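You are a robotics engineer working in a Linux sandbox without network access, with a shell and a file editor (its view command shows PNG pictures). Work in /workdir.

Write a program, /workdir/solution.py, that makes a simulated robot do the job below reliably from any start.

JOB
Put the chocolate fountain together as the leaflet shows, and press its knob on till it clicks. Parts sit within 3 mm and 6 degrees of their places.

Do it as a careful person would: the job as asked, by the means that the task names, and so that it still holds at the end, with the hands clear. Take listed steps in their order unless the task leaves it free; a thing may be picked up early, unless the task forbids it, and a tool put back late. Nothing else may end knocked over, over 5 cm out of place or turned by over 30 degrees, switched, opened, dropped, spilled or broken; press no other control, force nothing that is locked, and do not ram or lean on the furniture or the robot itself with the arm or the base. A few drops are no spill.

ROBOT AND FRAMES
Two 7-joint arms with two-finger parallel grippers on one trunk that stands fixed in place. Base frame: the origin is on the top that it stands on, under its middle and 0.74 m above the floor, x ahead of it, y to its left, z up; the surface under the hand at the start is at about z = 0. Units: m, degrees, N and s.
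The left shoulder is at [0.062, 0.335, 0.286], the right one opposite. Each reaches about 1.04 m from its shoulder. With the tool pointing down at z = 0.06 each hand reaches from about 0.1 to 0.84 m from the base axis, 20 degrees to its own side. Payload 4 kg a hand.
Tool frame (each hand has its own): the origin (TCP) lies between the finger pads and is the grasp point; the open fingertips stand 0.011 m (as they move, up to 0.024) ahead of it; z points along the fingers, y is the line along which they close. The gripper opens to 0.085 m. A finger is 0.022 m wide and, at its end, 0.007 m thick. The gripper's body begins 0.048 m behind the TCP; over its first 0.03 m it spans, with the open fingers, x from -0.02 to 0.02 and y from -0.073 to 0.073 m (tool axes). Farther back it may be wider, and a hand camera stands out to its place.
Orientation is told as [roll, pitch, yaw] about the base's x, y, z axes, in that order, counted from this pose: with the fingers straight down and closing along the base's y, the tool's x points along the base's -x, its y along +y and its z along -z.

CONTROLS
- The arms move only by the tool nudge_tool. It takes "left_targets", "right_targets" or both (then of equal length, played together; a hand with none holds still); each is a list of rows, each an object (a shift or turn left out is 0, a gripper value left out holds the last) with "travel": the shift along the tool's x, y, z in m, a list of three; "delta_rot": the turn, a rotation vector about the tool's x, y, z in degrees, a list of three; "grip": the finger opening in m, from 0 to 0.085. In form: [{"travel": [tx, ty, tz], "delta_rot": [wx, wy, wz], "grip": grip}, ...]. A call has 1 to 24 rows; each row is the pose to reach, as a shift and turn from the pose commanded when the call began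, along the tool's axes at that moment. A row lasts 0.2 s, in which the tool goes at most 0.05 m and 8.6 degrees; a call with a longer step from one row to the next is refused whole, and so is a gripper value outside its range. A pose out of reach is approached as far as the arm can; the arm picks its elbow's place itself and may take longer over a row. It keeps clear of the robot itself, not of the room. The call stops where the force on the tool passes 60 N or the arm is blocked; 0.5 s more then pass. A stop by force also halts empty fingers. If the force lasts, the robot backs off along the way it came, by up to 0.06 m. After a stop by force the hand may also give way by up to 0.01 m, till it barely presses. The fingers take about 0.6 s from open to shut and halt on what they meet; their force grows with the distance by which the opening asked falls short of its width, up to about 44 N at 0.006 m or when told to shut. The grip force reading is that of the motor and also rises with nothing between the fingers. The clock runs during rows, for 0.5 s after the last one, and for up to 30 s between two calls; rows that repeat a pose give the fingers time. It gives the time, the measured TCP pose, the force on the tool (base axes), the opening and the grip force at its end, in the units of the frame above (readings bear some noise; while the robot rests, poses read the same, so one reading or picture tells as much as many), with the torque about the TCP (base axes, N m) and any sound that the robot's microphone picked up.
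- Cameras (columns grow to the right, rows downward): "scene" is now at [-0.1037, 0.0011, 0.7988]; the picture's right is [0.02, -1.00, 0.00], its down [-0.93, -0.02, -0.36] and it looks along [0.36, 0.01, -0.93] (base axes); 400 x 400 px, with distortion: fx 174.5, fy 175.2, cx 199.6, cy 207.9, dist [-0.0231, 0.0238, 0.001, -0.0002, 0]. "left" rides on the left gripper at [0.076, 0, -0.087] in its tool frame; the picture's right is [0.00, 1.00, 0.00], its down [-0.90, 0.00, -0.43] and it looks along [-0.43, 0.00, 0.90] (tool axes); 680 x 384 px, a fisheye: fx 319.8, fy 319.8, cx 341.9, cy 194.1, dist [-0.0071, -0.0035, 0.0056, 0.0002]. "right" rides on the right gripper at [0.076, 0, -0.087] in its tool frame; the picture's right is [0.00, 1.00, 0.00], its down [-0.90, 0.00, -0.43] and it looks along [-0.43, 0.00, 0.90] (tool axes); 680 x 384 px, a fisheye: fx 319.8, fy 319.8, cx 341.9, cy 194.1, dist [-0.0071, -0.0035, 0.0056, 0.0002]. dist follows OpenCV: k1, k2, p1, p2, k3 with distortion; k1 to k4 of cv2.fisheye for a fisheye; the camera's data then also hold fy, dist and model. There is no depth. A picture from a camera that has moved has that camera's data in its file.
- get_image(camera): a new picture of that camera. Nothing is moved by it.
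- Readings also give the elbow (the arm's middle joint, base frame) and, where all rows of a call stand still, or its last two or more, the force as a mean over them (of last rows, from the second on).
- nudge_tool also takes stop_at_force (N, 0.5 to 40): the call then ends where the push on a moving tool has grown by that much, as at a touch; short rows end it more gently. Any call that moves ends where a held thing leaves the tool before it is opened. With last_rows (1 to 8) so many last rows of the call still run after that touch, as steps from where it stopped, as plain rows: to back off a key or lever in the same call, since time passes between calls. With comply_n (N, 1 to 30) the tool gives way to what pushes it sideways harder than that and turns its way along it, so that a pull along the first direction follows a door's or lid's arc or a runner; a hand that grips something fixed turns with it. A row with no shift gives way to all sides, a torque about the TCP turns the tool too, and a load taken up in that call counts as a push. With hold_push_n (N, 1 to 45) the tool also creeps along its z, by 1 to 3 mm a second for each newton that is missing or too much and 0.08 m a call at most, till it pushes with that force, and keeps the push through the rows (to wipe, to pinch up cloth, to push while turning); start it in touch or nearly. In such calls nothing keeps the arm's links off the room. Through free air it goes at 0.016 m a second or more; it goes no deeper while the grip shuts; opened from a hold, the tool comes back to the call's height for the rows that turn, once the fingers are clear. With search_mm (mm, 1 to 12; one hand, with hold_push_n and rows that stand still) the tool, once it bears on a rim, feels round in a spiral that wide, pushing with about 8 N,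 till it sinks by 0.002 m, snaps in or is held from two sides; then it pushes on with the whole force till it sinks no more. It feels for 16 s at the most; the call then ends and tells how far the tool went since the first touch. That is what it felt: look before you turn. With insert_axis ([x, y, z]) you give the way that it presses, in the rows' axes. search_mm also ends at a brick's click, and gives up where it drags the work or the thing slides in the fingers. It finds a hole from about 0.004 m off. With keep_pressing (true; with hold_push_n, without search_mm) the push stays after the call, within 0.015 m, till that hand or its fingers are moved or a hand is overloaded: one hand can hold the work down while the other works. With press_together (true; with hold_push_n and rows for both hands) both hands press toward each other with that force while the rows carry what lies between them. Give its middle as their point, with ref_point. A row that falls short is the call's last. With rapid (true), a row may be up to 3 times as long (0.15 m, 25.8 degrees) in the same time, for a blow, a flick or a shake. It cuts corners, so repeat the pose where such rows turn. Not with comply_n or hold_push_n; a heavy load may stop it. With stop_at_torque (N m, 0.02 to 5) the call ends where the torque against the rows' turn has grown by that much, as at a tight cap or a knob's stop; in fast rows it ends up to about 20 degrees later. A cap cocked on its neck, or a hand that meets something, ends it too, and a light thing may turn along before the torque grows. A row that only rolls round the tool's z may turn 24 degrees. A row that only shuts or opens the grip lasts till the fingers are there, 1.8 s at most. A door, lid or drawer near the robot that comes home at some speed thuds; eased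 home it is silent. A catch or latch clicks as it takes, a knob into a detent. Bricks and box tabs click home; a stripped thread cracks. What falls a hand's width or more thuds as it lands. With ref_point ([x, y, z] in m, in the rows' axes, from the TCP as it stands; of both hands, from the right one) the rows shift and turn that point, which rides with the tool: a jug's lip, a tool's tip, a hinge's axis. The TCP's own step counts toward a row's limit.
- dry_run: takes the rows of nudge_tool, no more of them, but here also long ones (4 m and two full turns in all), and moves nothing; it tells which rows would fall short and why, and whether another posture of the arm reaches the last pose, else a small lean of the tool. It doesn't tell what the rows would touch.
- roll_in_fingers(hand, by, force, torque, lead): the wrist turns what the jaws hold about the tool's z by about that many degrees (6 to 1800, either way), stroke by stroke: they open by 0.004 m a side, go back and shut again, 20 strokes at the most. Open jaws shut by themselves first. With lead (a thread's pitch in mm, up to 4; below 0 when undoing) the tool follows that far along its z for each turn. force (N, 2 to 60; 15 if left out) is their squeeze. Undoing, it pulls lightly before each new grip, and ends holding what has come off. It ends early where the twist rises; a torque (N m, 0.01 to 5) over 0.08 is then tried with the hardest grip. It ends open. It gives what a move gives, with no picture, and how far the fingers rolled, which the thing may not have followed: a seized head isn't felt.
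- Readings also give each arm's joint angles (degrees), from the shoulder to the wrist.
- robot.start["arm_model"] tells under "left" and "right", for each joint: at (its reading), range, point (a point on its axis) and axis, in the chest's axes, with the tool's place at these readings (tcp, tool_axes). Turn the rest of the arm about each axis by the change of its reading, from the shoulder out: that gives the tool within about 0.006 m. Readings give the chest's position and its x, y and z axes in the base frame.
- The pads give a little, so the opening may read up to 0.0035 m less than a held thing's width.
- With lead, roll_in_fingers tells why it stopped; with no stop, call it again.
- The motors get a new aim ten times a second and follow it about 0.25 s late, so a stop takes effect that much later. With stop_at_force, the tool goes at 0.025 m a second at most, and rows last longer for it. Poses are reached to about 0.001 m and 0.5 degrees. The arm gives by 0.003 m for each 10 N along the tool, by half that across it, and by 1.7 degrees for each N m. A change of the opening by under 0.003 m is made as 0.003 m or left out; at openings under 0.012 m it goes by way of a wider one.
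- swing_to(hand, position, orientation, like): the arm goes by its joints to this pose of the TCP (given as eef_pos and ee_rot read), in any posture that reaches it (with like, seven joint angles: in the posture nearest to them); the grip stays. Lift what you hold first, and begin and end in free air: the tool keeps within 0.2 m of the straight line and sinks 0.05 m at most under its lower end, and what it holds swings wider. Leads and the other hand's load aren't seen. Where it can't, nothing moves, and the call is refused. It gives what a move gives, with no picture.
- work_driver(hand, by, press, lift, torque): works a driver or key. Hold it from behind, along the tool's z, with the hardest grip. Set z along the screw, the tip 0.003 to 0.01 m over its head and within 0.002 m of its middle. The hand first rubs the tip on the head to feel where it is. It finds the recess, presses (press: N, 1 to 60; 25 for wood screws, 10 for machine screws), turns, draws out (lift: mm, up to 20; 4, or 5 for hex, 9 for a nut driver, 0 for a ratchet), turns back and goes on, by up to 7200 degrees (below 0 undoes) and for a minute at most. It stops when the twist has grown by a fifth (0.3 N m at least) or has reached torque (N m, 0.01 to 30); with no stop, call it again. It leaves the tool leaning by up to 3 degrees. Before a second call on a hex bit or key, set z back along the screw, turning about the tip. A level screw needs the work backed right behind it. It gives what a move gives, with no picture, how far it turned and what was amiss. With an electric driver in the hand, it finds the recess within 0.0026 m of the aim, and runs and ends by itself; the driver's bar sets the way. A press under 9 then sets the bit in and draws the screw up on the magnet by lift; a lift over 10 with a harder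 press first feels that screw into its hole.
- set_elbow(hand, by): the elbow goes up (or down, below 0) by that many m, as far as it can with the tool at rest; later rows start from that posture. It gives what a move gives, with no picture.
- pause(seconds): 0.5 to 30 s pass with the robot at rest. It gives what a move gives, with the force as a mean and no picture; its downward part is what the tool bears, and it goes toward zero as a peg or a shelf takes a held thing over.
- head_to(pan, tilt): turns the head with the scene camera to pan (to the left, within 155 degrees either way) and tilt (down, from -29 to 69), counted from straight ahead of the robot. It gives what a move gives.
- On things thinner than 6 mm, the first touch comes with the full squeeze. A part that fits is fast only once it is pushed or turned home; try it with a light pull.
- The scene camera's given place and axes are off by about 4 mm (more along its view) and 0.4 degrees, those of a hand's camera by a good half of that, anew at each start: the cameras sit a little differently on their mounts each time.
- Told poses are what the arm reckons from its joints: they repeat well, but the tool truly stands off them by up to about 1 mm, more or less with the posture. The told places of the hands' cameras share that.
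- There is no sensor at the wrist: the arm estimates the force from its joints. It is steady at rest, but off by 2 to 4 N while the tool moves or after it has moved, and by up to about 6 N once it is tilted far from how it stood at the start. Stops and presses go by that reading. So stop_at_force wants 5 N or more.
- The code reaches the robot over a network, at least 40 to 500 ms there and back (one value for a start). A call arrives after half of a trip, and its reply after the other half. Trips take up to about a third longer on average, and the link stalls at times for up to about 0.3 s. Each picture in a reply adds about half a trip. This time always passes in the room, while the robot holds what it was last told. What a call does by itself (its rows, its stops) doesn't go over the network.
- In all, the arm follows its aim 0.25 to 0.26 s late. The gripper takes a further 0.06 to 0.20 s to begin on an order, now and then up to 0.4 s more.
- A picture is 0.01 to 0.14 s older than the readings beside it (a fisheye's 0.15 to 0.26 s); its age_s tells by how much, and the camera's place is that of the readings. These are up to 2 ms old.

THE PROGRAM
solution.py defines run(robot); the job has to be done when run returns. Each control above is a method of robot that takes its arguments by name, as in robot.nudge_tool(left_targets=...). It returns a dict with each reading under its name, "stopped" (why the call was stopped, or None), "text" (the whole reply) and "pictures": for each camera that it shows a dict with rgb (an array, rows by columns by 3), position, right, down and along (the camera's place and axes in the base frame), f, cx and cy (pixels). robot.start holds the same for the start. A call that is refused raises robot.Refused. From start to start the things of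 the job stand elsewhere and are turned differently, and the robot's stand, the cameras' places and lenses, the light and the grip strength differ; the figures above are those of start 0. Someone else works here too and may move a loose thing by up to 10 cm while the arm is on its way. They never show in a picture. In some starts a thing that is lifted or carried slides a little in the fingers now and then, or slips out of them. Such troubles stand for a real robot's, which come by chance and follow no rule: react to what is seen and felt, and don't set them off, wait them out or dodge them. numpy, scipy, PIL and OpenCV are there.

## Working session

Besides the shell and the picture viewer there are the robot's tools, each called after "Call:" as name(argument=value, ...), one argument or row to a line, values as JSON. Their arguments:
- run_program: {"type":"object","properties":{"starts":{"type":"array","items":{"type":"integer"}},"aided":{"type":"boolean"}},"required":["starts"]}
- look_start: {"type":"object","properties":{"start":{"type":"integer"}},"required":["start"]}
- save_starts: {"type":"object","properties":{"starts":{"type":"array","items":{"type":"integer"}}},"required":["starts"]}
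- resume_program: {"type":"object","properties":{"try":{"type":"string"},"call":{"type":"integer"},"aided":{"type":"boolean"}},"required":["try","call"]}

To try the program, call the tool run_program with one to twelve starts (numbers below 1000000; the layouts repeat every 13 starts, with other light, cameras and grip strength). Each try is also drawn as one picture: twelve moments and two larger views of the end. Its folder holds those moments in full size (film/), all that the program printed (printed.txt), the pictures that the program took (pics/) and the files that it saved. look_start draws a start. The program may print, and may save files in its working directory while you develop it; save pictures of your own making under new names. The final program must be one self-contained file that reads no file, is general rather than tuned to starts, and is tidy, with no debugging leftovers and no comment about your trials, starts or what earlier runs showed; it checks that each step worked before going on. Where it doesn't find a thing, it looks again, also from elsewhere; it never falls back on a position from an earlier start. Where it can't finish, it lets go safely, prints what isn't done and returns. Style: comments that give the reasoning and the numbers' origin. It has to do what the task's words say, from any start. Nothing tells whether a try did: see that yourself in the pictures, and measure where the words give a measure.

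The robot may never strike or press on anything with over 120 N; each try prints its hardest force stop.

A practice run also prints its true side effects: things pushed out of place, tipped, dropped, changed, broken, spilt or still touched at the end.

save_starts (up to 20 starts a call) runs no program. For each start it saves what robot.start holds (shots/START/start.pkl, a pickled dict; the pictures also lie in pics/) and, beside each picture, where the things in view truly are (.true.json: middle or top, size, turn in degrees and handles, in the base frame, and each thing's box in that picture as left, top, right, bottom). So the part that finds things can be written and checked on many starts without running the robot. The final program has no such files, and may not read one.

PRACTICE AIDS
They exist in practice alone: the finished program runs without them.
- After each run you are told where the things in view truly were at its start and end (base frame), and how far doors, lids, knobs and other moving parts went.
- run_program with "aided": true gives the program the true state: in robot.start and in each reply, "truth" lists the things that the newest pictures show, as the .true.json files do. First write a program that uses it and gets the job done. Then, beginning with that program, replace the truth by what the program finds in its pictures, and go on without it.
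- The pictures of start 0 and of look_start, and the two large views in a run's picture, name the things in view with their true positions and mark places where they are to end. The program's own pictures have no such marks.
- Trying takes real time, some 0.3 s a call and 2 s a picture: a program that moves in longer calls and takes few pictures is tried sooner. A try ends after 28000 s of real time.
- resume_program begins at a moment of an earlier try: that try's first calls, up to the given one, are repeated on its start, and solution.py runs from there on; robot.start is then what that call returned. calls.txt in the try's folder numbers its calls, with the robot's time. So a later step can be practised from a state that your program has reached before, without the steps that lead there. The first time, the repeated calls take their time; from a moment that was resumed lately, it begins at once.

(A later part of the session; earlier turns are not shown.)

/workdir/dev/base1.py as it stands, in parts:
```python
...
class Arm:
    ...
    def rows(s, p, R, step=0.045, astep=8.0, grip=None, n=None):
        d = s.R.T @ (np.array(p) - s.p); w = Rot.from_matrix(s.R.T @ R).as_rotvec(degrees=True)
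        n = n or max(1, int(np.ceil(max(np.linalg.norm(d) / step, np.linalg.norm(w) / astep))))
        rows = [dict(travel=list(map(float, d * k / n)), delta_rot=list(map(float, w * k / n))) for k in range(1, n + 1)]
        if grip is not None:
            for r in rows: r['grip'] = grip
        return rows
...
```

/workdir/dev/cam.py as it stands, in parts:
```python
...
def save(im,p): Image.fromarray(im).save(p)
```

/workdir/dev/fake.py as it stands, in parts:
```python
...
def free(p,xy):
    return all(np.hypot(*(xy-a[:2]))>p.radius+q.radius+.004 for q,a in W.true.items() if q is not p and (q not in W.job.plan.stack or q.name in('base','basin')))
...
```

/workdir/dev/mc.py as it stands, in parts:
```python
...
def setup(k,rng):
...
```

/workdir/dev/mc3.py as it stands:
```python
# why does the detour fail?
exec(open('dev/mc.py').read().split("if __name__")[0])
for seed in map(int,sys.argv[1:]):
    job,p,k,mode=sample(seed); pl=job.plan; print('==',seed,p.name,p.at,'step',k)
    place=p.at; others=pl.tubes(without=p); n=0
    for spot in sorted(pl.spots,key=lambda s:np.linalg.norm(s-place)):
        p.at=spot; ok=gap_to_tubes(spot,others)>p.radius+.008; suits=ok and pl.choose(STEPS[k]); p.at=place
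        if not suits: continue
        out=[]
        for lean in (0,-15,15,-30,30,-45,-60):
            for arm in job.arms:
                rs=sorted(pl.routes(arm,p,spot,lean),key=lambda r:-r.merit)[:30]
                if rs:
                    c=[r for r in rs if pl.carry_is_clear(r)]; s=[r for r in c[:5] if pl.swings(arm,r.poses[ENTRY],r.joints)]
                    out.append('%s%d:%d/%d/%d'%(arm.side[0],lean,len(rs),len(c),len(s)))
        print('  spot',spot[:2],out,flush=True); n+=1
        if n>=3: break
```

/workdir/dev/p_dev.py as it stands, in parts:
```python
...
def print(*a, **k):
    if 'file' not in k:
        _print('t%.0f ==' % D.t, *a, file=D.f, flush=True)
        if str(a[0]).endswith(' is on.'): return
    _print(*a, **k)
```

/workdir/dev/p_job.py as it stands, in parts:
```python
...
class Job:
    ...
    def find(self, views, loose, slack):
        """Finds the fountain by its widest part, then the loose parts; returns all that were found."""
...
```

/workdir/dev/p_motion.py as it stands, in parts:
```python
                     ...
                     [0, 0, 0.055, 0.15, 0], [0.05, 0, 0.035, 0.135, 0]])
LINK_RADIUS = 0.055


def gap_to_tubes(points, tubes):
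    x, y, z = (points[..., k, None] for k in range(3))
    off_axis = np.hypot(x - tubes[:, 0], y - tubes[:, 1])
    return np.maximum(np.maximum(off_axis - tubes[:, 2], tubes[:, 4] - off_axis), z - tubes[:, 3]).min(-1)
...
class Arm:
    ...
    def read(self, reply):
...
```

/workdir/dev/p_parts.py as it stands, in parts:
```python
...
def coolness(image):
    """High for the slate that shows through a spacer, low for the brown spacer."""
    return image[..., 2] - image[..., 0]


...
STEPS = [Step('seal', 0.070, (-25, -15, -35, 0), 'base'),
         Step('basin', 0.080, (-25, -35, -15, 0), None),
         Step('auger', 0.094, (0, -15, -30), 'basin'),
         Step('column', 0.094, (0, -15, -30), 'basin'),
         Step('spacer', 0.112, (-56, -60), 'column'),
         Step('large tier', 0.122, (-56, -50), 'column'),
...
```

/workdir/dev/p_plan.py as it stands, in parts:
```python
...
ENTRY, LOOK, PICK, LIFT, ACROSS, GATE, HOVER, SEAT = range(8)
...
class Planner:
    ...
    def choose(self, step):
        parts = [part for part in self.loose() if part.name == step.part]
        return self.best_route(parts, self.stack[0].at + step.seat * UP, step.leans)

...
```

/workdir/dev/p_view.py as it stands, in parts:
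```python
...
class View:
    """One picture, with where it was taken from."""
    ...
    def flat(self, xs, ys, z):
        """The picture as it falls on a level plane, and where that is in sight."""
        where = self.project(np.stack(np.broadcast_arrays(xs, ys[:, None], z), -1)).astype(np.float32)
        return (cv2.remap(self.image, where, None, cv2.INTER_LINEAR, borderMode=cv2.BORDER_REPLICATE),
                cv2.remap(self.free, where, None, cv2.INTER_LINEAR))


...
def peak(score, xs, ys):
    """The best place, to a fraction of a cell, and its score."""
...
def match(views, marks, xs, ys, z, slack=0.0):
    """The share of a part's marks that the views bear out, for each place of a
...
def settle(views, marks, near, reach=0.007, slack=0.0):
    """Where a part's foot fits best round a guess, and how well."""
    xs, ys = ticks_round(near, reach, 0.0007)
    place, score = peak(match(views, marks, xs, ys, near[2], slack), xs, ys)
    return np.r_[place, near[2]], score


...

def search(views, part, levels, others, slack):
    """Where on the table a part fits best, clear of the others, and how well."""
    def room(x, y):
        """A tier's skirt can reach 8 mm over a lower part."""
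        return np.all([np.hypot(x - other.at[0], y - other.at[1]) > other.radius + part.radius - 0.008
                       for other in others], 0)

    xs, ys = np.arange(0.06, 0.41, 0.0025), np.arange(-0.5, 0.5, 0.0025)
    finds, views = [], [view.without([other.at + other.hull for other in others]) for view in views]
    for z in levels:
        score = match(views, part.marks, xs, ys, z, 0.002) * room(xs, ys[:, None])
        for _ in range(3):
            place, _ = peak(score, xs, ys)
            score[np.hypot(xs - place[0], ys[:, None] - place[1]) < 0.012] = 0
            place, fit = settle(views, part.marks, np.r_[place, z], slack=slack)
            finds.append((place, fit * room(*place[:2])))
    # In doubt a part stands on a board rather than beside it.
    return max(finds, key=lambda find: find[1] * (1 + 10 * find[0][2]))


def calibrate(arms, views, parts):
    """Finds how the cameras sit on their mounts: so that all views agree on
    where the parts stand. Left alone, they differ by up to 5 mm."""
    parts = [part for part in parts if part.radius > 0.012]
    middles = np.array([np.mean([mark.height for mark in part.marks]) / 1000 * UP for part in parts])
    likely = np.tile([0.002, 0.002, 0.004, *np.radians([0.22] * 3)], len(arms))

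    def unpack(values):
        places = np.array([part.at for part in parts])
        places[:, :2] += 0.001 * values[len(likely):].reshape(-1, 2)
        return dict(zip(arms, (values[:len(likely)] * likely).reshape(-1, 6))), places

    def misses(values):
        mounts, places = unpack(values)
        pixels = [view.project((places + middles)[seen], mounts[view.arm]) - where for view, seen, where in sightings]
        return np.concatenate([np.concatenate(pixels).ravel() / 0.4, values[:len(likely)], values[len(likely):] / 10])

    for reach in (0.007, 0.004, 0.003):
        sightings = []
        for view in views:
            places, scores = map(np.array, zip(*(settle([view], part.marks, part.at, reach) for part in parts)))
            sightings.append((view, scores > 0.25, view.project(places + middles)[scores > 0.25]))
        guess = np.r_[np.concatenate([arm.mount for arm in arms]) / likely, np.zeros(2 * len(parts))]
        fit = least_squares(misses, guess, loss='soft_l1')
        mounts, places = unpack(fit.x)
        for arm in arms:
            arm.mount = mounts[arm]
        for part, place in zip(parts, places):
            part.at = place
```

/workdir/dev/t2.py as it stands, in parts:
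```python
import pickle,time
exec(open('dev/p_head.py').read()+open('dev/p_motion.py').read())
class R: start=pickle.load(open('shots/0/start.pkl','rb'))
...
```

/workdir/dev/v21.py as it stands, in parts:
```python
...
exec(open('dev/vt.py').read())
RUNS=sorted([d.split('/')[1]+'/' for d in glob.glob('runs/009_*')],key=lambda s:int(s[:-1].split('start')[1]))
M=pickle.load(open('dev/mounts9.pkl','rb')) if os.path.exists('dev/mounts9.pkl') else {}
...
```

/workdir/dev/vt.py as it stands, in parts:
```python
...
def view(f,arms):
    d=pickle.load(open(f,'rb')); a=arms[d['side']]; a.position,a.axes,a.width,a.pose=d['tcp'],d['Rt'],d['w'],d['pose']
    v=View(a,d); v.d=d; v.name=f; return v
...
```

```bash
cd /workdir; cat /tmp/mc3.txt; grep -v "search \(base\|basin\|large\|middle\|small\|spacer\|seal\|crown\|knob\)" runs/011_start23/log.txt | sed -n '/AUGER/,/SPACER/p' | cut -c1-190; echo; grep -v "search \(base\|basin\|large\|middle\|small\|spacer\|seal\|crown\|knob\)" runs/011_start24/log.txt | sed -n '/COLUMN/,/SPACER/p' | cut -c1-190
```

```text
Traceback (most recent call last):
  File "/workdir/dev/mc3.py", line 2, in <module>
    exec(open('dev/mc.py').read().split("if __name__")[0])
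    ~~~~^^^^^^^^^^^^^^^^^^^^^^^^^^^^^^^^^^^^^^^^^^^^^^^^^^
  File "<string>", line 2
    exec(open('dev/fake.py').read().split("
                                          ^
SyntaxError: unterminated string literal (detected at line 2)
t165 AUGER left merit 2.88 [302.4 197.9 201.7 230.    0. ] [230.   0.] to [189.7  -2.8  94. ]
t172    020_auger_look auger score 0.28 off [ 0.1 -0.6] err [-2.5  0.4  0. ]
t176    grip 0.0081 35.3
t183    021_auger_gate basin score 0.35 off [0.7 0.1] err [-1.5  0.4  0. ]
t186    022_auger_hover auger score 0.53 off [-1.1  1.1] err [-1.6  0.5  1. ]
t190     l [191.6  -4.2 286. ] F [0.4 0.8 0.8] w 0.0081 stopped in row 12 (left hand): the force on the tool changed by as muc []
t190    short 0.3
t194 == The auger is on.
t194 COLUMN left merit 2.67 [227.6 195.1 168.6 240.    0. ] [240.   0.] to [189.7  -2.8  94. ]
t200    023_column_look column score 0.40 off [2.2 3.7] err [ -0.2   1.8 -10. ]
t200 == The column is no longer where it was.
t200 SURVEY (1,)
t248    search column [226.3 194.2   0. ] score 0.32 err [ -3.7  -2.8 -10. ]
t248   views 10 [array([ 1. , -1.2, -1.5, -0.2, -0. ,  0.1]), array([ 0.1,  0.1,  0.4,  0.1, -0.1,  0. ])]
t248 COLUMN left merit 2.66 [226.3 194.2 168.6 240.    0. ] [240.   0.] to [189.7  -2.8  94. ]
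t262    034_column_look column score 0.40 off [3.3 4.7] err [ -0.4   2.  -10. ]
t262 == The column is no longer where it was.
t262 SURVEY (2,)
t315    search column [228.8 195.9   0. ] score 0.42 err [ -1.2  -1.1 -10. ]
t315   views 10 [array([ 1. , -1.2, -1.5, -0.2, -0. ,  0.1]), array([ 0.1,  0.1,  0.4,  0.1, -0.1,  0. ])]
t315 COLUMN left merit 2.66 [228.8 195.9 168.6 230.    0. ] [230.   0.] to [189.7  -2.8  94. ]
t334    045_column_look column score 0.39 off [1.6 3. ] err [  0.3   1.9 -10. ]
t336    046_column_pick column score 0.39 off [0.5 1. ] err [  0.8   2.9 -10. ]
t339    047_column_pick column score 0.43 off [0.8 1.4] err [  1.1   3.3 -10. ]
t341    grip 0.0317 35.4
t346    048_column_gate basin score 0.34 off [0.9 0.6] err [-1.4  0.8  0. ]
t349    049_column_hover column score 0.50 off [-0.4  0.1] err [  0.2   1.9 -10. ]
t364     l [190.6  -3.1 252.6] F [-0.6  2.1 -0.2] w 0.0312 stopped in row 19 (left hand): the force on the tool changed by as muc []
t364    short -10.0
t368    050_column_gate basin score 0.34 off [-0.5  1.1] err [-1.7  1.3  0. ]
t371    051_column_hover column score 0.46 off [-0.4  1.4] err [ -0.1   1.7 -10. ] tilt 1
t385     l [189.9  -3.3 252.5] F [ 0.8  1.3 -0.5] w 0.0312 stopped in row 19 (left hand): the force on the tool changed by as muc []
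t385    short -10.1
t389    052_column_gate basin score 0.35 off [-0.1  1.3] err [-1.4  0.5  0. ]
t392    053_column_hover column score 0.49 off [0.4 2.8] err [  1.    3.3 -10. ] tilt 1
t407     l [190.8  -2.7 252.6] F [-0.5  0.9  0.9] w 0.0312 stopped in row 19 (left hand): the force on the tool changed by as muc []
t407    short -10.0
t423     l [230.5 199.2 193.6] F [-0.7  0.9  0.9] w 0.0312 stopped in row 9 (left hand): the force on the tool changed by as much []
t423    short 25.0
t429     l [231.4 196.9 168.4] F [-0.5  1.2  0. ] w 0.0312 stopped in row 3 (left hand): it sank and bears again, or is held from []
t429    FELT [231.4 196.9 168.4]
t430     l [231.6 196.9 168.3] F [ 0.3  0.1 -1.3] w 0.0312 stopped in row 2 (left hand): the force on the tool changed by as much []
t430    short -0.3
t432 == The column would not go home.
t432 SURVEY (3,)
t479    search column [228.1 194.8   0. ] score 0.39 err [ -2.9  -2.2 -10. ]
t479   views 10 [array([ 1. , -1.2, -1.5, -0.2, -0. ,  0.1]), array([ 0.1,  0.1,  0.4,  0.1, -0.1,  0. ])]
t479 COLUMN left merit 2.67 [228.1 194.8 168.6 240.    0. ] [240.   0.] to [189.7  -2.8  94. ]
t495    064_column_look column score 0.40 off [2.2 3.9] err [ -0.6   1.7 -10. ]
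t495 == The column is no longer where it was.
t495 SURVEY (4,)
t542    search column [227.4 193.8   0. ] score 0.32 err [ -3.6  -3.2 -10. ]
t542   views 10 [array([ 1. , -1.2, -1.5, -0.2, -0. ,  0.1]), array([ 0.1,  0.1,  0.4,  0.1, -0.1,  0. ])]
t542 COLUMN left merit 2.67 [227.4 193.8 168.6 240.    0. ] [240.   0.] to [189.7  -2.8  94. ]
t556    075_column_look column score 0.41 off [2.8 4.6] err [ -0.8   1.4 -10. ]
t556 == The column is no longer where it was.
t556 SURVEY (5,)
t608    search column [229.1 195.8   0. ] score 0.41 err [ -1.9  -1.2 -10. ]
t608   views 10 [array([ 1. , -1.2, -1.5, -0.2, -0. ,  0.1]), array([ 0.1,  0.1,  0.4,  0.1, -0.1,  0. ])]
t608 COLUMN left merit 2.67 [229.1 195.8 168.6 230.    0. ] [230.   0.] to [189.7  -2.8  94. ]
t623    086_column_look column score 0.40 off [1.6 3.2] err [ -0.3   1.9 -10. ]
t625    087_column_pick column score 0.39 off [0.5 0.8] err [  0.2   2.7 -10. ]
t629    088_column_pick column score 0.43 off [1.3 1.2] err [  1.    3.1 -10. ]
t630    grip 0.0312 34.4
t636    089_column_gate basin score 0.34 off [-0.3  1.6] err [-0.6  0.8  0. ]
t639    090_column_hover column score 0.49 off [-0.6  0.8] err [  0.8   1.6 -10. ]
t654     l [190.3  -2.2 256.2] F [0.2 0.3 0. ] w 0.0307 stopped in row 19 (left hand): the force on the tool changed by as muc []
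t654    short -6.4
t658 == The column is on.
t658 SPACER right merit 1.56 [ 160.4 -225.7   38.7  130.   -56. ] [120. -56.] to [189.7  -2.8 112. ]

t387 COLUMN left merit 2.66 [228.2 196.1 168.6 240.    0. ] [240.   0.] to [217.9  16.   94. ]
t393    048_column_look column score 0.48 off [3.3 5.1] err [  1.5   4.2 -10. ]
t393 == The column is no longer where it was.
t393 SURVEY (1,)
t439    search column [228.1 195.9   0. ] score 0.29 err [ -1.9  -1.1 -10. ]
t439   views 10 [array([ 0.6, -2.7, -3.1, -0.2, -0. , -0. ]), array([-2.2,  1.5,  0.6,  0.1,  0. , -0.1])]
t439 COLUMN left merit 2.66 [228.1 195.9 168.6 240.    0. ] [240.   0.] to [217.9  16.   94. ]
t454    059_column_look column score 0.47 off [3.4 5.6] err [  1.6   4.5 -10. ]
t454 == The column is no longer where it was.
t454 SURVEY (2,)
t504    search column [230.1 197.5  10. ] score 0.38 err [0.1 0.5 0. ]
t504   views 10 [array([ 0.6, -2.7, -3.1, -0.2, -0. , -0. ]), array([-2.2,  1.5,  0.6,  0.1,  0. , -0.1])]
t504 COLUMN left merit 2.73 [230.1 197.5 178.6 240.    0. ] [240.   0.] to [217.9  16.   94. ]
t521    070_column_look column score 0.36 off [-0.5  0.4] err [-0.4  1.   0. ]
t523    071_column_pick column score 0.32 off [-0.6 -0. ] err [-1.  1.  0.]
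t526    072_column_pick column score 0.32 off [ 0.6 -1. ] err [0.2 0.  0. ]
t528    grip 0.032 19.5
t533    073_column_gate basin score 0.34 off [-0.4 -0.4] err [-0.5  2.6  0. ]
t536    074_column_hover column score 0.43 off [0.2 0.8] err [0.6 1.5 2. ]
t549     l [217.8  14.7 264. ] F [-2.1 -0.8  0.3] w 0.032 stopped in row 17 (left hand): the force on the tool changed by as muc []
t549    short 1.4
t553 == The column is on.
t553 SPACER right merit 1.55 [ 162.8 -224.4   38.7  140.   -56. ] [120. -56.] to [217.9  16.  112. ]
```

```bash
cd /workdir; grep -h "search" runs/01[01]_start*/log.txt | grep -E "err \[[^]]* -?(9|10|11)\.[0-9]? *\]" | awk '{print $3}' | sort | uniq -c; sed -i 's/.split("if __name__")\[0\])/.rsplit("\\nif __name__",1)[0])/' dev/mc3.py; cat > dev/map1.py <<'EOF'
exec(open('dev/mc.py').read().rsplit("\nif __name__",1)[0])
rng=np.random.default_rng(0); job,p=setup(0,rng); pl=job.plan; job.parts[0].at[:2]=(.2,.012)
by={q.name:q for q in job.parts}; half=int(sys.argv[1])
def without(n):
    q=by[n]; at=q.at; q.at=np.array([.33,-.06,0]) if n=='column' else np.array([.28,.38,.01]); r=pl.choose(STEPS[0]); q.at=at; return r
for j,y in enumerate(np.arange(.30,.17,-.015)):
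    if j%2!=half: continue
    row=''
    for x in np.arange(.13,.26,.015):
        xy=np.array([x,y]); p.at=np.r_[xy,.01]
        if not free(p,xy) or np.hypot(x-.155,y-.197)>.105: row+='  .    '; continue
        r=pl.choose(STEPS[0])
        if r: row+=' %s%-4d '%(r.arm.side[0],r.poses[PICK][4]); continue
        row+=' !%s%s   '%('C' if without('column') else '-','B' if without('basin') else '-')
    print('%.3f'%y,row,flush=True)
EOF
export OMP_NUM_THREADS=1 OPENBLAS_NUM_THREADS=1; time (python3 dev/map1.py 0 > /tmp/m0.txt & python3 dev/map1.py 1 > /tmp/m1.txt; wait); sort -r /tmp/m0.txt /tmp/m1.txt; grep -h "search seal" runs/010_start*/log.txt runs/011_start*/log.txt | grep -v "\[15[3-6]\.[0-9 ] 19[5-8]" | cut -c1-100 | sort -k4 | awk 'NR%3==1' | head
```

```text
      1 basin
     12 column
      1 knob
      3 spacer
0.300   .      .      .      .      .      .      .      .      .    
0.285  !--     .      .      .      .      .      .      .      .    
0.270  !C-    !-B     .      .      .      .      .      .      .    
0.255  r-35   r-25   !C-    !C-     .      .      .      .      .    
0.240  r-25   r-25   r-25   !C-    !C-    !C-     .      .      .    
0.225  r-25   r-25   r-15   r-15   !C-     .      .      .      .    
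0.210  r-25   r-15   r-15   r-15   !C-     .      .      .      .    
0.195  l-25   r-15   r-15   r-15    .      .      .      .      .    
0.180  l-25   r-25   r-15   r-25   !C-     .      .      .      .    
t57    search seal [152.5 195.7  10. ] score 0.55 err [-2.5 -1.3  0. ]
t60    search seal [154.7 193.   10. ] score 0.47 err [-0.3 -4.   0. ]
t77    search seal [154.9 194.9  10. ] score 0.44 err [-0.1 -2.1  0. ]
t74    search seal [155.9 201.5  10. ] score 0.58 err [0.9 4.5 0. ]
t174    search seal [157.8 195.5  10. ] score 0.48 err [-0.2  1.5  0. ]
t308    search seal [167.8 259.1  10. ] score 0.67 err [-0.2  1.1  0. ]
t462    search seal [167.9 259.   10. ] score 0.58 err [-0.1  1.   0. ]
t306    search seal [204.  234.7  10. ] score 0.55 err [ 1.  -0.3  0. ]
t235    search seal [204.5 234.6  10. ] score 0.44 err [ 1.5 -0.4  0. ]
real	1m40.746s
user	2m25.092s
sys	0m23.967s
```

```bash
cd /workdir; cat dev/v20.py; cat > dev/v24.py <<'EOF'
import pickle,glob,sys,time
exec(''.join(open('dev/p_%s.py'%k).read() for k in ('head','motion','parts','plan','view','job')))
from PIL import Image
class A: pass
def load(run,first=0,n=10):
    vs=[]
    for f in sorted(glob.glob(run+'/shot_*survey*'))[first:first+n]:
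        d=pickle.load(open(f,'rb')); a=A(); a.width,a.position,a.axes,a.mount=d['w'],d['tcp'],d['Rt'],d['mount']; v=View(a,d); vs.append(v)
    return vs
if __name__=='__main__':
    xs,ys=np.arange(0.04,0.46,0.0025),np.arange(-0.52,0.52,0.0025); rows=[]
    for run in sys.argv[1:]:
        vs=load(run); im,fr=map(np.array,zip(*(v.flat(xs,ys,.01) for v in vs)))
        im[fr<.9]=np.nan; med=np.nan_to_num(np.nanmedian(im,0),nan=-3)
        a=(np.exp(med)*200).clip(0,255); c=((med[...,2]-med[...,0])*200+150).clip(0,255)
        rows.append(np.concatenate([a,np.dstack([c]*3)],1).transpose(1,0,2)[::-1,::-1])
    Image.fromarray(np.concatenate(rows,1).astype(np.uint8)).save('pics/s.png')
EOF
python3 dev/v24.py runs/011_start17 runs/011_start23 runs/011_start24 2>/dev/null
```

```text
import os; os.environ['MODS']='head motion parts plan view job'
exec(open('dev/vt.py').read())
exec(open('dev/old_view_ban.py').read().split('def search')[1].split('def calibrate')[0].join(['def search_ban','']).replace('view.without(others)','view.without([o.at+o.hull for o in others])').replace('0.46','0.41'))
RUNS=sorted([d.split('/')[1]+'/' for d in glob.glob('runs/%s_*'%sys.argv[1])],key=lambda s:int(s[:-1].split('start')[1]))
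R={}
for run in RUNS[int(sys.argv[2])::2]:
    arms=new_arms(); V=[view(f,arms) for f in shots(run,'_0(0.)_survey')]; t=time.time()
    job=Job.__new__(Job); job.parts=parts=fountain_parts(); job.arms=list(arms.values()); job.plan=Planner(job.arms,parts)
    calibrate(job.arms,V,job.find(V,parts[1:],.002)); done=job.find(V,parts[1:],.0007); t=time.time()-t
    for k,p in enumerate(parts):
        tr=np.unique(np.array([f for v in V for f in feet(v,p)]),axis=0); lv=[0] if k==0 else [0,.01]
        _,s=search(V,p,lv,parts[:k],.0007); e=min(p.at-tr,key=np.linalg.norm)*1000
        fa,fs=search_ban(V,p,lv,parts[:k],.0007,tr)
        R.setdefault(k,[]).append((0,s,fs,np.linalg.norm(e),*fa*1000))
    print(run,len(V),'%.0fs'%t,end='; ')
print()
for k,r in R.items():
    r=np.array(r); print('%-12s'%parts[k].name,'true min %.2f med %.2f false max %.2f'%(r[:,1].min(),np.median(r[:,1]),r[:,2].max()),r[r[:,2].argmax(),4:].round(),'least ratio %.2f'%(r[:,1]/r[:,2]).min(),'err max %.1f'%r[:,3].max())
```

View /workdir/pics/s.png

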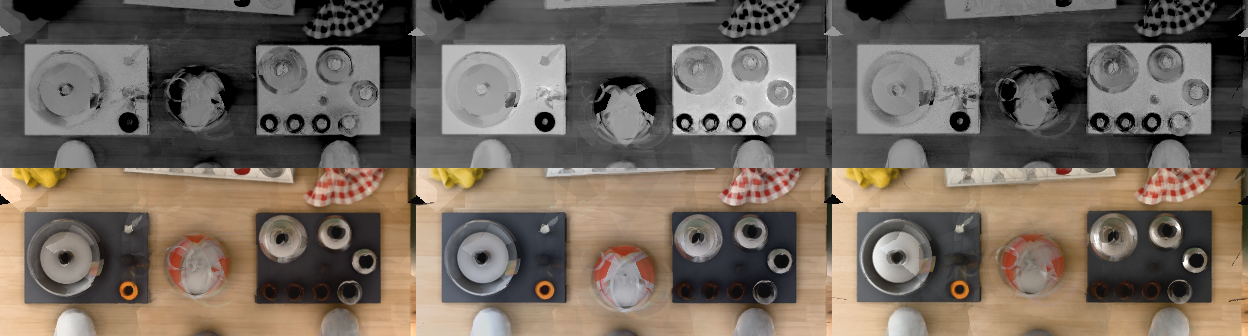

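```bash
cd /workdir; export OMP_NUM_THREADS=1 OPENBLAS_NUM_THREADS=1; (python3 dev/mc3.py 34 56 76 18 > /tmp/a.txt 2>&1 & python3 dev/mc3.py 114 132 232 > /tmp/b.txt 2>&1; wait); cat /tmp/a.txt /tmp/b.txt; grep -n -B1 -A12 "slipped" runs/011_start24/log.txt | grep -v "search \(base\|basin\|large\|middle\|spacer\|crown\|knob\|column\|auger\)" | cut -c1-170; grep "search s\(eal\|mall\)" runs/011_start24/log.txt | cut -c1-90
```

```text
== 34 spacer [ 0.158 -0.103  0.   ] step 8
  spot [ 0.155 -0.153] ['l-15:30/27/0', 'l15:30/28/0', 'l-30:3/0/0', 'l30:8/0/0', 'l-45:3/0/0', 'l-60:3/0/0', 'r-60:14/0/0']
  spot [ 0.155 -0.219] ['l-15:30/30/0', 'l15:30/30/0', 'l-30:9/0/0', 'l30:9/0/0', 'l-45:1/0/0', 'l-60:1/0/0', 'r-60:19/0/0']
  spot [ 0.283 -0.188] ['l-15:30/28/0', 'l15:30/30/0', 'l-30:10/0/0', 'l30:17/0/0', 'l-45:3/0/0', 'r-60:5/0/0']
== 56 spacer [ 0.184 -0.132  0.01 ] step 8
  spot [ 0.155 -0.153] ['l0:30/30/0', 'l-15:30/30/0', 'l15:30/30/0', 'r-45:7/0/0', 'r-60:27/0/0']
  spot [ 0.155 -0.219] ['l0:30/30/0', 'l-15:30/27/0', 'l15:30/30/0', 'r-45:27/0/0', 'r-60:27/0/0']
  spot [ 0.283 -0.188] ['l0:30/30/0', 'l-15:30/27/0', 'l15:30/30/0', 'r-45:18/0/0', 'r-60:9/0/0']
== 76 spacer [ 0.154 -0.078  0.   ] step 8
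  spot [ 0.155 -0.153] ['l15:30/30/0', 'l-30:11/0/0', 'l30:29/0/0', 'l-60:3/0/0']
  spot [ 0.155 -0.219] ['l15:30/30/0', 'l-30:8/0/0', 'l30:16/0/0', 'l-60:1/0/0']
  spot [ 0.283 -0.188] ['l15:30/25/0', 'l-30:12/0/0', 'l30:28/0/0']
== 18 crown [ 0.138 -0.281  0.01 ] step 10
  spot [ 0.155 -0.285] ['l30:30/0/0', 'l-45:30/0/0', 'r-45:30/0/0', 'l-60:20/0/0', 'r-60:13/0/0']
  spot [ 0.155 -0.219] ['l30:30/0/0', 'l-45:30/0/0', 'r-45:30/0/0', 'l-60:7/0/0', 'r-60:7/0/0']
  spot [ 0.155 -0.353] ['l-45:30/0/0', 'r-45:30/0/0', 'l-60:6/0/0', 'r-60:6/0/0']
== 114 spacer [ 0.184 -0.131  0.01 ] step 8
  spot [ 0.155 -0.153] ['l-15:30/15/0', 'l15:30/30/0', 'r-60:27/0/0']
  spot [ 0.155 -0.219] ['l-15:30/6/0', 'l15:30/30/0', 'r-60:27/0/0']
  spot [ 0.283 -0.188] ['l-15:30/3/0', 'l15:30/30/0', 'r-60:9/0/0']
== 132 spacer [ 0.15  -0.088  0.   ] step 8
  spot [ 0.155 -0.153] ['l-15:30/28/0', 'l15:30/30/0', 'l-30:1/0/0', 'l30:4/0/0', 'l-60:3/0/0', 'r-60:12/0/0']
  spot [ 0.155 -0.219] ['l-15:30/30/0', 'l15:30/30/0', 'l-30:4/0/0', 'l30:4/0/0', 'l-60:1/0/0', 'r-60:16/0/0']
  spot [ 0.283 -0.188] ['l-15:30/30/0', 'l15:30/30/0', 'l-30:3/0/0', 'l30:9/0/0', 'r-60:4/0/0']
== 232 spacer [ 0.152 -0.098  0.   ] step 8
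  spot [ 0.155 -0.153] ['l15:30/0/0', 'l-30:4/0/0', 'l30:16/0/0']
  spot [ 0.155 -0.219] ['l15:30/0/0', 'l-30:3/0/0', 'l30:12/0/0']
  spot [ 0.283 -0.188] ['l15:30/0/0', 'l-30:5/0/0', 'l30:28/0/0']
34-t118     r [154.5 195.4  65.7] F [ 0.6 -1.2  2.8] w 0.0399 stopped in row 2 (right hand): the held thing left the tool; the comma []
35:t121 == The seal slipped out of the fingers.
36-t121 SURVEY (1,)
41-t174    search small tier [ 227.3 -389.7   10. ] score 0.49 err [ 0.3  0.3 -0. ]
45-t174    search seal [157.8 195.5  10. ] score 0.48 err [-0.2  1.5  0. ]
--
191-t756     r [ 234.9 -390.4   92.4] F [0.3 1.3 1. ] w 0.0 stopped in row 1 (right hand): the held thing left the tool; the comma []
192:t760 == The small tier slipped out of the fingers.
193-t760 SURVEY (1,)
195-t806    search small tier [ 233.  -387.9   10. ] score 0.48 err [ 1.   1.1 -0. ]
198-t806   views 10 [array([ 0.6, -2.7, -3.1, -0.2, -0. , -0. ]), array([-2.2,  1.5,  0.6,  0.1,  0. , -0.1])]
199-t806 SMALL TIER right merit 2.62 [ 240.  -389.2   54.3  170.   -40. ] [100. -40.] to [217.9  16.  214. ]
200-t815    113_smalltier_look small tier score 0.50 off [-0.   0.5] err [ 1.   1.6 -0. ]
201-t817    114_smalltier_pick small tier score 0.46 off [ 0.2 -0.2] err [ 1.2  1.4 -0. ]
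202-t820    115_smalltier_pick small tier score 0.38 off [ 0.2 -0.2] err [ 1.2  1.4 -0. ]
203-t822    grip 0.0403 19.8
204-t828    116_smalltier_gate column score 0.46 off [0.2 0.2] err [1.1 1.2 0. ]
t63    search small tier [ 229.4 -388.9   10. ] score 0.50 err [ 2.4  1.1 -0. ]
t63    search seal [157.6 199.2  10. ] score 0.52 err [2.6 2.2 0. ]
t63    search small tier [ 227.8 -389.8   10. ] score 0.50 err [ 0.8  0.2 -0. ]
t63    search seal [155.3 197.8  10. ] score 0.51 err [0.3 0.8 0. ]
t174    search small tier [ 227.3 -389.7   10. ] score 0.49 err [ 0.3  0.3 -0. ]
t174    search seal [157.8 195.5  10. ] score 0.48 err [-0.2  1.5  0. ]
t309    search small tier [ 227.4 -389.7   10. ] score 0.49 err [ 0.4  0.3 -0. ]
t439    search small tier [ 227.7 -389.5   10. ] score 0.48 err [ 0.7  0.5 -0. ]
t504    search small tier [ 227.4 -389.8   10. ] score 0.47 err [ 0.4  0.2 -0. ]
t806    search small tier [ 233.  -387.9   10. ] score 0.48 err [ 1.   1.1 -0. ]
```

```bash
cd /workdir; python3 - <<'EOF'
import re
s=open('dev/p_view.py').read()
a=s.index('def search('); b=s.index('def calibrate(')
s=s[:a]+'''def map_ground(views):
    """The height of the ground at each place of the table: the wood, or a board on it.
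    What stands up falls elsewhere in each view, so the views' median shows the ground."""
    images, free = map(np.array, zip(*(view.flat(TABLE_X, TABLE_Y, BOARD) for view in views)))
    top = np.ma.median(np.ma.masked_where(np.stack([free < 0.9] * 3, -1), images), 0).filled(0)
    # Slate is under half as bright as the wood and, unlike a shadow, some 0.6 bluer.
    wood = np.percentile(coolness(top), 25)
    slate = np.uint8((top[..., 1] < -0.67) & (coolness(top) > wood + 0.3))
    outlines, _ = cv2.findContours(cv2.morphologyEx(slate, cv2.MORPH_OPEN, np.ones((3, 3))),
                                   cv2.RETR_EXTERNAL, cv2.CHAIN_APPROX_SIMPLE)
    ground = np.zeros(slate.shape)
    for outline in outlines:
        # A board measures 0.07 square metres, the largest part a third of that.
        if cv2.contourArea(cv2.convexHull(outline)) * CELL ** 2 > 0.035:
            cv2.fillConvexPoly(ground, cv2.boxPoints(cv2.minAreaRect(outline)).round().astype(np.int32), BOARD)
    return ground


def search(views, part, ground, others, slack):
    """Where on the table a part fits best, clear of the others, and how well."""
    def room(x, y):
        """A tier's skirt can reach 8 mm over a lower part."""
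        return np.all([np.hypot(x - other.at[0], y - other.at[1]) > other.radius + part.radius - 0.008
                       for other in others], 0)

    finds, views = [], [view.without([other.at + other.hull for other in others]) for view in views]
    score = sum(match(views, part.marks, TABLE_X, TABLE_Y, z, 0.002) * (ground == z) for z in np.unique(ground))
    score *= room(TABLE_X, TABLE_Y[:, None])
    for _ in range(4):
        place, _ = peak(score, TABLE_X, TABLE_Y)
        place, fit = settle(views, part.marks, np.r_[place, ground.flat[np.argmax(score)]], slack=slack)
        score[np.hypot(TABLE_X - place[0], TABLE_Y[:, None] - place[1]) < 0.014] = 0
        finds.append((place, fit * room(*place[:2])))
    return max(finds, key=lambda find: find[1])


'''+s[b:]
open('dev/p_view.py','w').write(s)
s=open('dev/p_motion.py').read()
s=s.replace('''LINK_RADIUS = 0.055
''','''LINK_RADIUS = 0.055
# The table between the robot and the leaflet, as a grid, and the boards' thickness.
CELL = 0.0025
TABLE_X, TABLE_Y = np.arange(0.06, 0.41, CELL), np.arange(-0.5, 0.5, CELL)
BOARD = 0.01
''')
open('dev/p_motion.py','w').write(s)
EOF
cat > dev/v25.py <<'EOF'
exec(open('dev/v24.py').read().rsplit("\nif __name__",1)[0])
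for run in sorted(glob.glob('runs/009_*')+glob.glob('runs/01[01]_*')):
    n=len(glob.glob(run+'/shot_*survey*'))
    out=[]
    for first in range(0,n-9,10):
        g=map_ground(load(run,first)); k,lab,st,_=cv2.connectedComponentsWithStats(np.uint8(g>0))
        out.append([[int(round(1000*v)) for v in (TABLE_X[s[0]],TABLE_X[s[0]+s[2]-1],TABLE_Y[s[1]],TABLE_Y[s[1]+s[3]-1])] for s in st[1:]])
    e=[np.abs(np.array(o)-[[120,350,-433,-123],[120,350,147,457]]).max() if len(o)==2 else o for o in out]
    print(run[5:].replace('start',''),*e,end='; ')
EOF
export OMP_NUM_THREADS=1 OPENBLAS_NUM_THREADS=1; python3 dev/v25.py
```

```text
009_0 5; 009_10 5; 009_11 7; 009_12 74; 009_13 5; 009_16 5; 009_2 6; 009_3 5; 009_5 7; 009_7 7; 009_8 7; 009_9 [[120, 350, 148, 453]]; 010_0 5; 010_11 7 6; 010_12 74 104; 010_16 6 3; 010_2 6; 010_7 7; 010_8 7; 010_9 [[120, 350, 148, 453]] [[123, 348, 150, 455]] [[123, 348, 150, 455]] [[123, 348, 150, 455]] [[123, 348, 150, 455]] [[123, 348, 150, 455]]; 011_17 3; 011_18 27; 011_19 5 45 30 63 5 55; 011_20 5; 011_21 [[123, 350, 153, 455]]; 011_22 6; 011_23 4 5 5 5 5 5; 011_24 19 19 34 39 59 32; 011_25 49 42 52 42 39 49; 011_26 8; 011_27 5; 011_28 6; 
```

```bash
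cd /workdir; python3 dev/v24.py runs/009_start9 runs/009_start12 runs/011_start25 2>/dev/null; cat > dev/v26.py <<'EOF'
exec(open('dev/v24.py').read().rsplit("\nif __name__",1)[0])
np.set_printoptions(precision=2,suppress=True)
for run in ['009_start9','011_start21','009_start12','011_start25','011_start17']:
    V=load('runs/'+run)
    for v in (V[1],V[6]):
        im,fr=v.flat(TABLE_X,TABLE_Y,.01); X,Y=np.meshgrid(TABLE_X,TABLE_Y); s=v.told_position[1]>0
        b=(abs(X-.235)<.11)&(abs(Y-(.302 if s else -.278))<.15)&(fr>.9); w=(X>.36)&(fr>.9)&(abs(Y)<.3)
        print(run,'L' if s else 'R','board G',np.percentile(im[b][:,1],[10,40,70]),'cool',np.percentile(coolness(im)[b],[20,50,80]),'wood G',np.percentile(im[w][:,1],[10,50]),'cool',np.percentile(coolness(im)[w],[50,90]))
EOF
python3 dev/v26.py
```

```text
009_start9 L board G [-1.62 -1.29 -0.67] cool [-0.26 -0.18 -0.1 ] wood G [-0.6  -0.49] cool [-0.61 -0.33]
009_start9 R board G [-2.4  -1.68 -1.38] cool [-0.49 -0.32 -0.23] wood G [-0.61 -0.43] cool [-0.61 -0.53]
011_start21 L board G [-1.9  -1.57 -0.84] cool [-0.48 -0.34 -0.21] wood G [-0.71 -0.62] cool [-0.74 -0.47]
011_start21 R board G [-2.41 -1.84 -1.59] cool [-0.6  -0.49 -0.33] wood G [-0.61 -0.49] cool [-0.75 -0.68]
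009_start12 L board G [-1.42 -1.02 -0.47] cool [-0.14 -0.05 -0.01] wood G [-0.42 -0.35] cool [-0.48 -0.42]
009_start12 R board G [-2.48 -1.53 -1.14] cool [-0.39 -0.16 -0.11] wood G [-0.56 -0.35] cool [-0.57 -0.53]
011_start25 L board G [-1.46 -1.11 -0.56] cool [-0.21 -0.13 -0.09] wood G [-0.45 -0.39] cool [-0.54 -0.46]
011_start25 R board G [-2.28 -1.46 -1.07] cool [-0.31 -0.15 -0.08] wood G [-0.35 -0.22] cool [-0.46 -0.37]
011_start17 L board G [-1.7  -1.32 -0.73] cool [-0.16 -0.08 -0.02] wood G [-0.51 -0.43] cool [-0.49 -0.38]
011_start17 R board G [-2.46 -1.7  -1.34] cool [-0.28 -0.13 -0.07] wood G [-0.46 -0.34] cool [-0.47 -0.37]
```

View /workdir/pics/s.png

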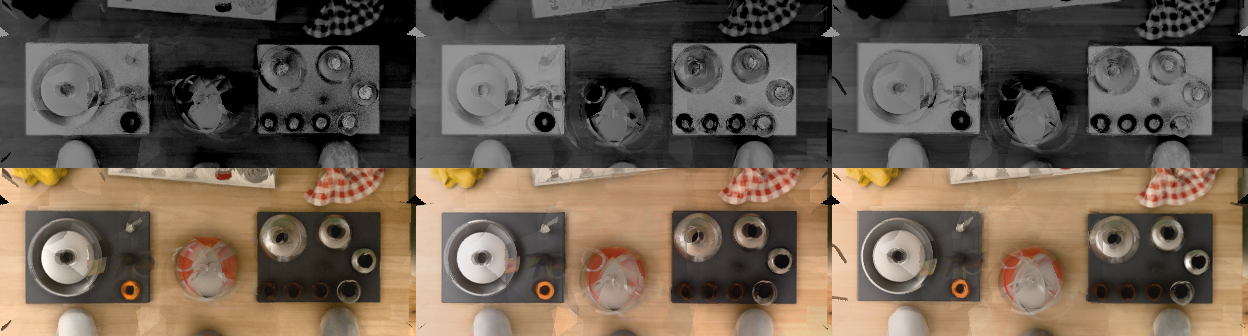

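```bash
cd /workdir; python3 - <<'EOF'
s=open('dev/p_view.py').read()
a=s.index("    top = np.ma.median("); b=s.index("    outlines, _ = cv2")
s=s[:a]+'''    red = np.ma.median(np.ma.masked_where(free < 0.9, images[..., 0]), 0).filled(0)
    # In red, slate is a third as bright as the wood or less; a shadow on the wood is over half as bright.
    slate = np.uint8(red < np.percentile(red, 75) - 0.75)
'''+s[b:]
open('dev/p_view.py','w').write(s)
EOF
export OMP_NUM_THREADS=1 OPENBLAS_NUM_THREADS=1; python3 dev/v25.py
```

```text
009_0 29; 009_10 12; 009_11 17; 009_12 114; 009_13 17; 009_16 12; 009_2 34; 009_3 62; 009_5 74; 009_7 20; 009_8 52; 009_9 62; 010_0 24; 010_11 17 15; 010_12 114 [[110, 348, -432, -125]]; 010_16 6 7; 010_2 27; 010_7 17; 010_8 52; 010_9 72 112 122 119 112 124; 011_17 59; 011_18 79; 011_19 10 10 10 10 12 10; 011_20 15; 011_21 15; 011_22 52; 011_23 27 102 89 109 102 89; 011_24 72 67 77 [[120, 350, -430, -122]] 127 [[120, 350, -430, -122]]; 011_25 89 84 97 97 84 97; 011_26 10; 011_27 39; 011_28 39; 
```

```bash
cd /workdir; python3 - <<'EOF'
s=open('dev/p_view.py').read()
a=s.index("def map_ground("); b=s.index("def search(")
s=s[:a]+'''def map_ground(views):
    """The height of the ground at each place of the table: the wood, or one of the
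    two slate boards (0.23 x 0.31 m), which are a third as bright in red."""
    def inside(x, y, angle):
        turned = (x + 1j * y[:, None]) * np.exp(-1j * angle)
        return np.minimum(0.115 - np.abs(turned.real), 0.155 - np.abs(turned.imag))

    # What stands up falls elsewhere in each view, so the views' median shows the ground.
    images, free = map(np.array, zip(*(view.flat(TABLE_X, TABLE_Y, BOARD) for view in views)))
    red = np.ma.median(np.ma.masked_where(free < 0.9, images[..., 0]), 0).filled(0)
    angles, steps = np.radians(np.arange(-90, 90, 2)), CELL * np.arange(-85, 86)
    # A board's outline has a dark strip along its inside and a bright one along its outside.
    strips = [-np.sign(depth) * (np.abs(depth) < 0.01) for depth in (inside(steps, steps, a) for a in angles)]
    fits = np.array([cv2.filter2D(red, -1, np.float32(weights)) for weights in strips])
    ground = np.zeros(red.shape)
    for side in (TABLE_Y < 0, TABLE_Y > 0):
        k, row, column = np.unravel_index(np.argmax(fits * side[:, None]), fits.shape)
        ground[inside(TABLE_X - TABLE_X[column], TABLE_Y - TABLE_Y[row], angles[k]) > 0] = BOARD
    return ground


'''+s[b:]
open('dev/p_view.py','w').write(s)
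EOF
export OMP_NUM_THREADS=1 OPENBLAS_NUM_THREADS=1; time python3 dev/v25.py
```

```text
009_0 7; 009_10 5; 009_11 7; 009_12 8; 009_13 5; 009_16 8; 009_2 7; 009_3 8; 009_5 9; 009_7 8; 009_8 7; 009_9 7; 010_0 7; 010_11 7 8; 010_12 5 5; 010_16 8 5; 010_2 7; 010_7 8; 010_8 7; 010_9 7 5 5 5 5 5; 011_17 5; 011_18 8; 011_19 8 8 5 5 8 5; 011_20 8; 011_21 5; 011_22 6; 011_23 7 5 5 5 5 5; 011_24 8 5 8 8 5 5; 011_25 8 5 5 5 5 5; 011_26 8; 011_27 8; 011_28 8; 
real	0m50.696s
user	0m48.923s
sys	0m1.725s
```

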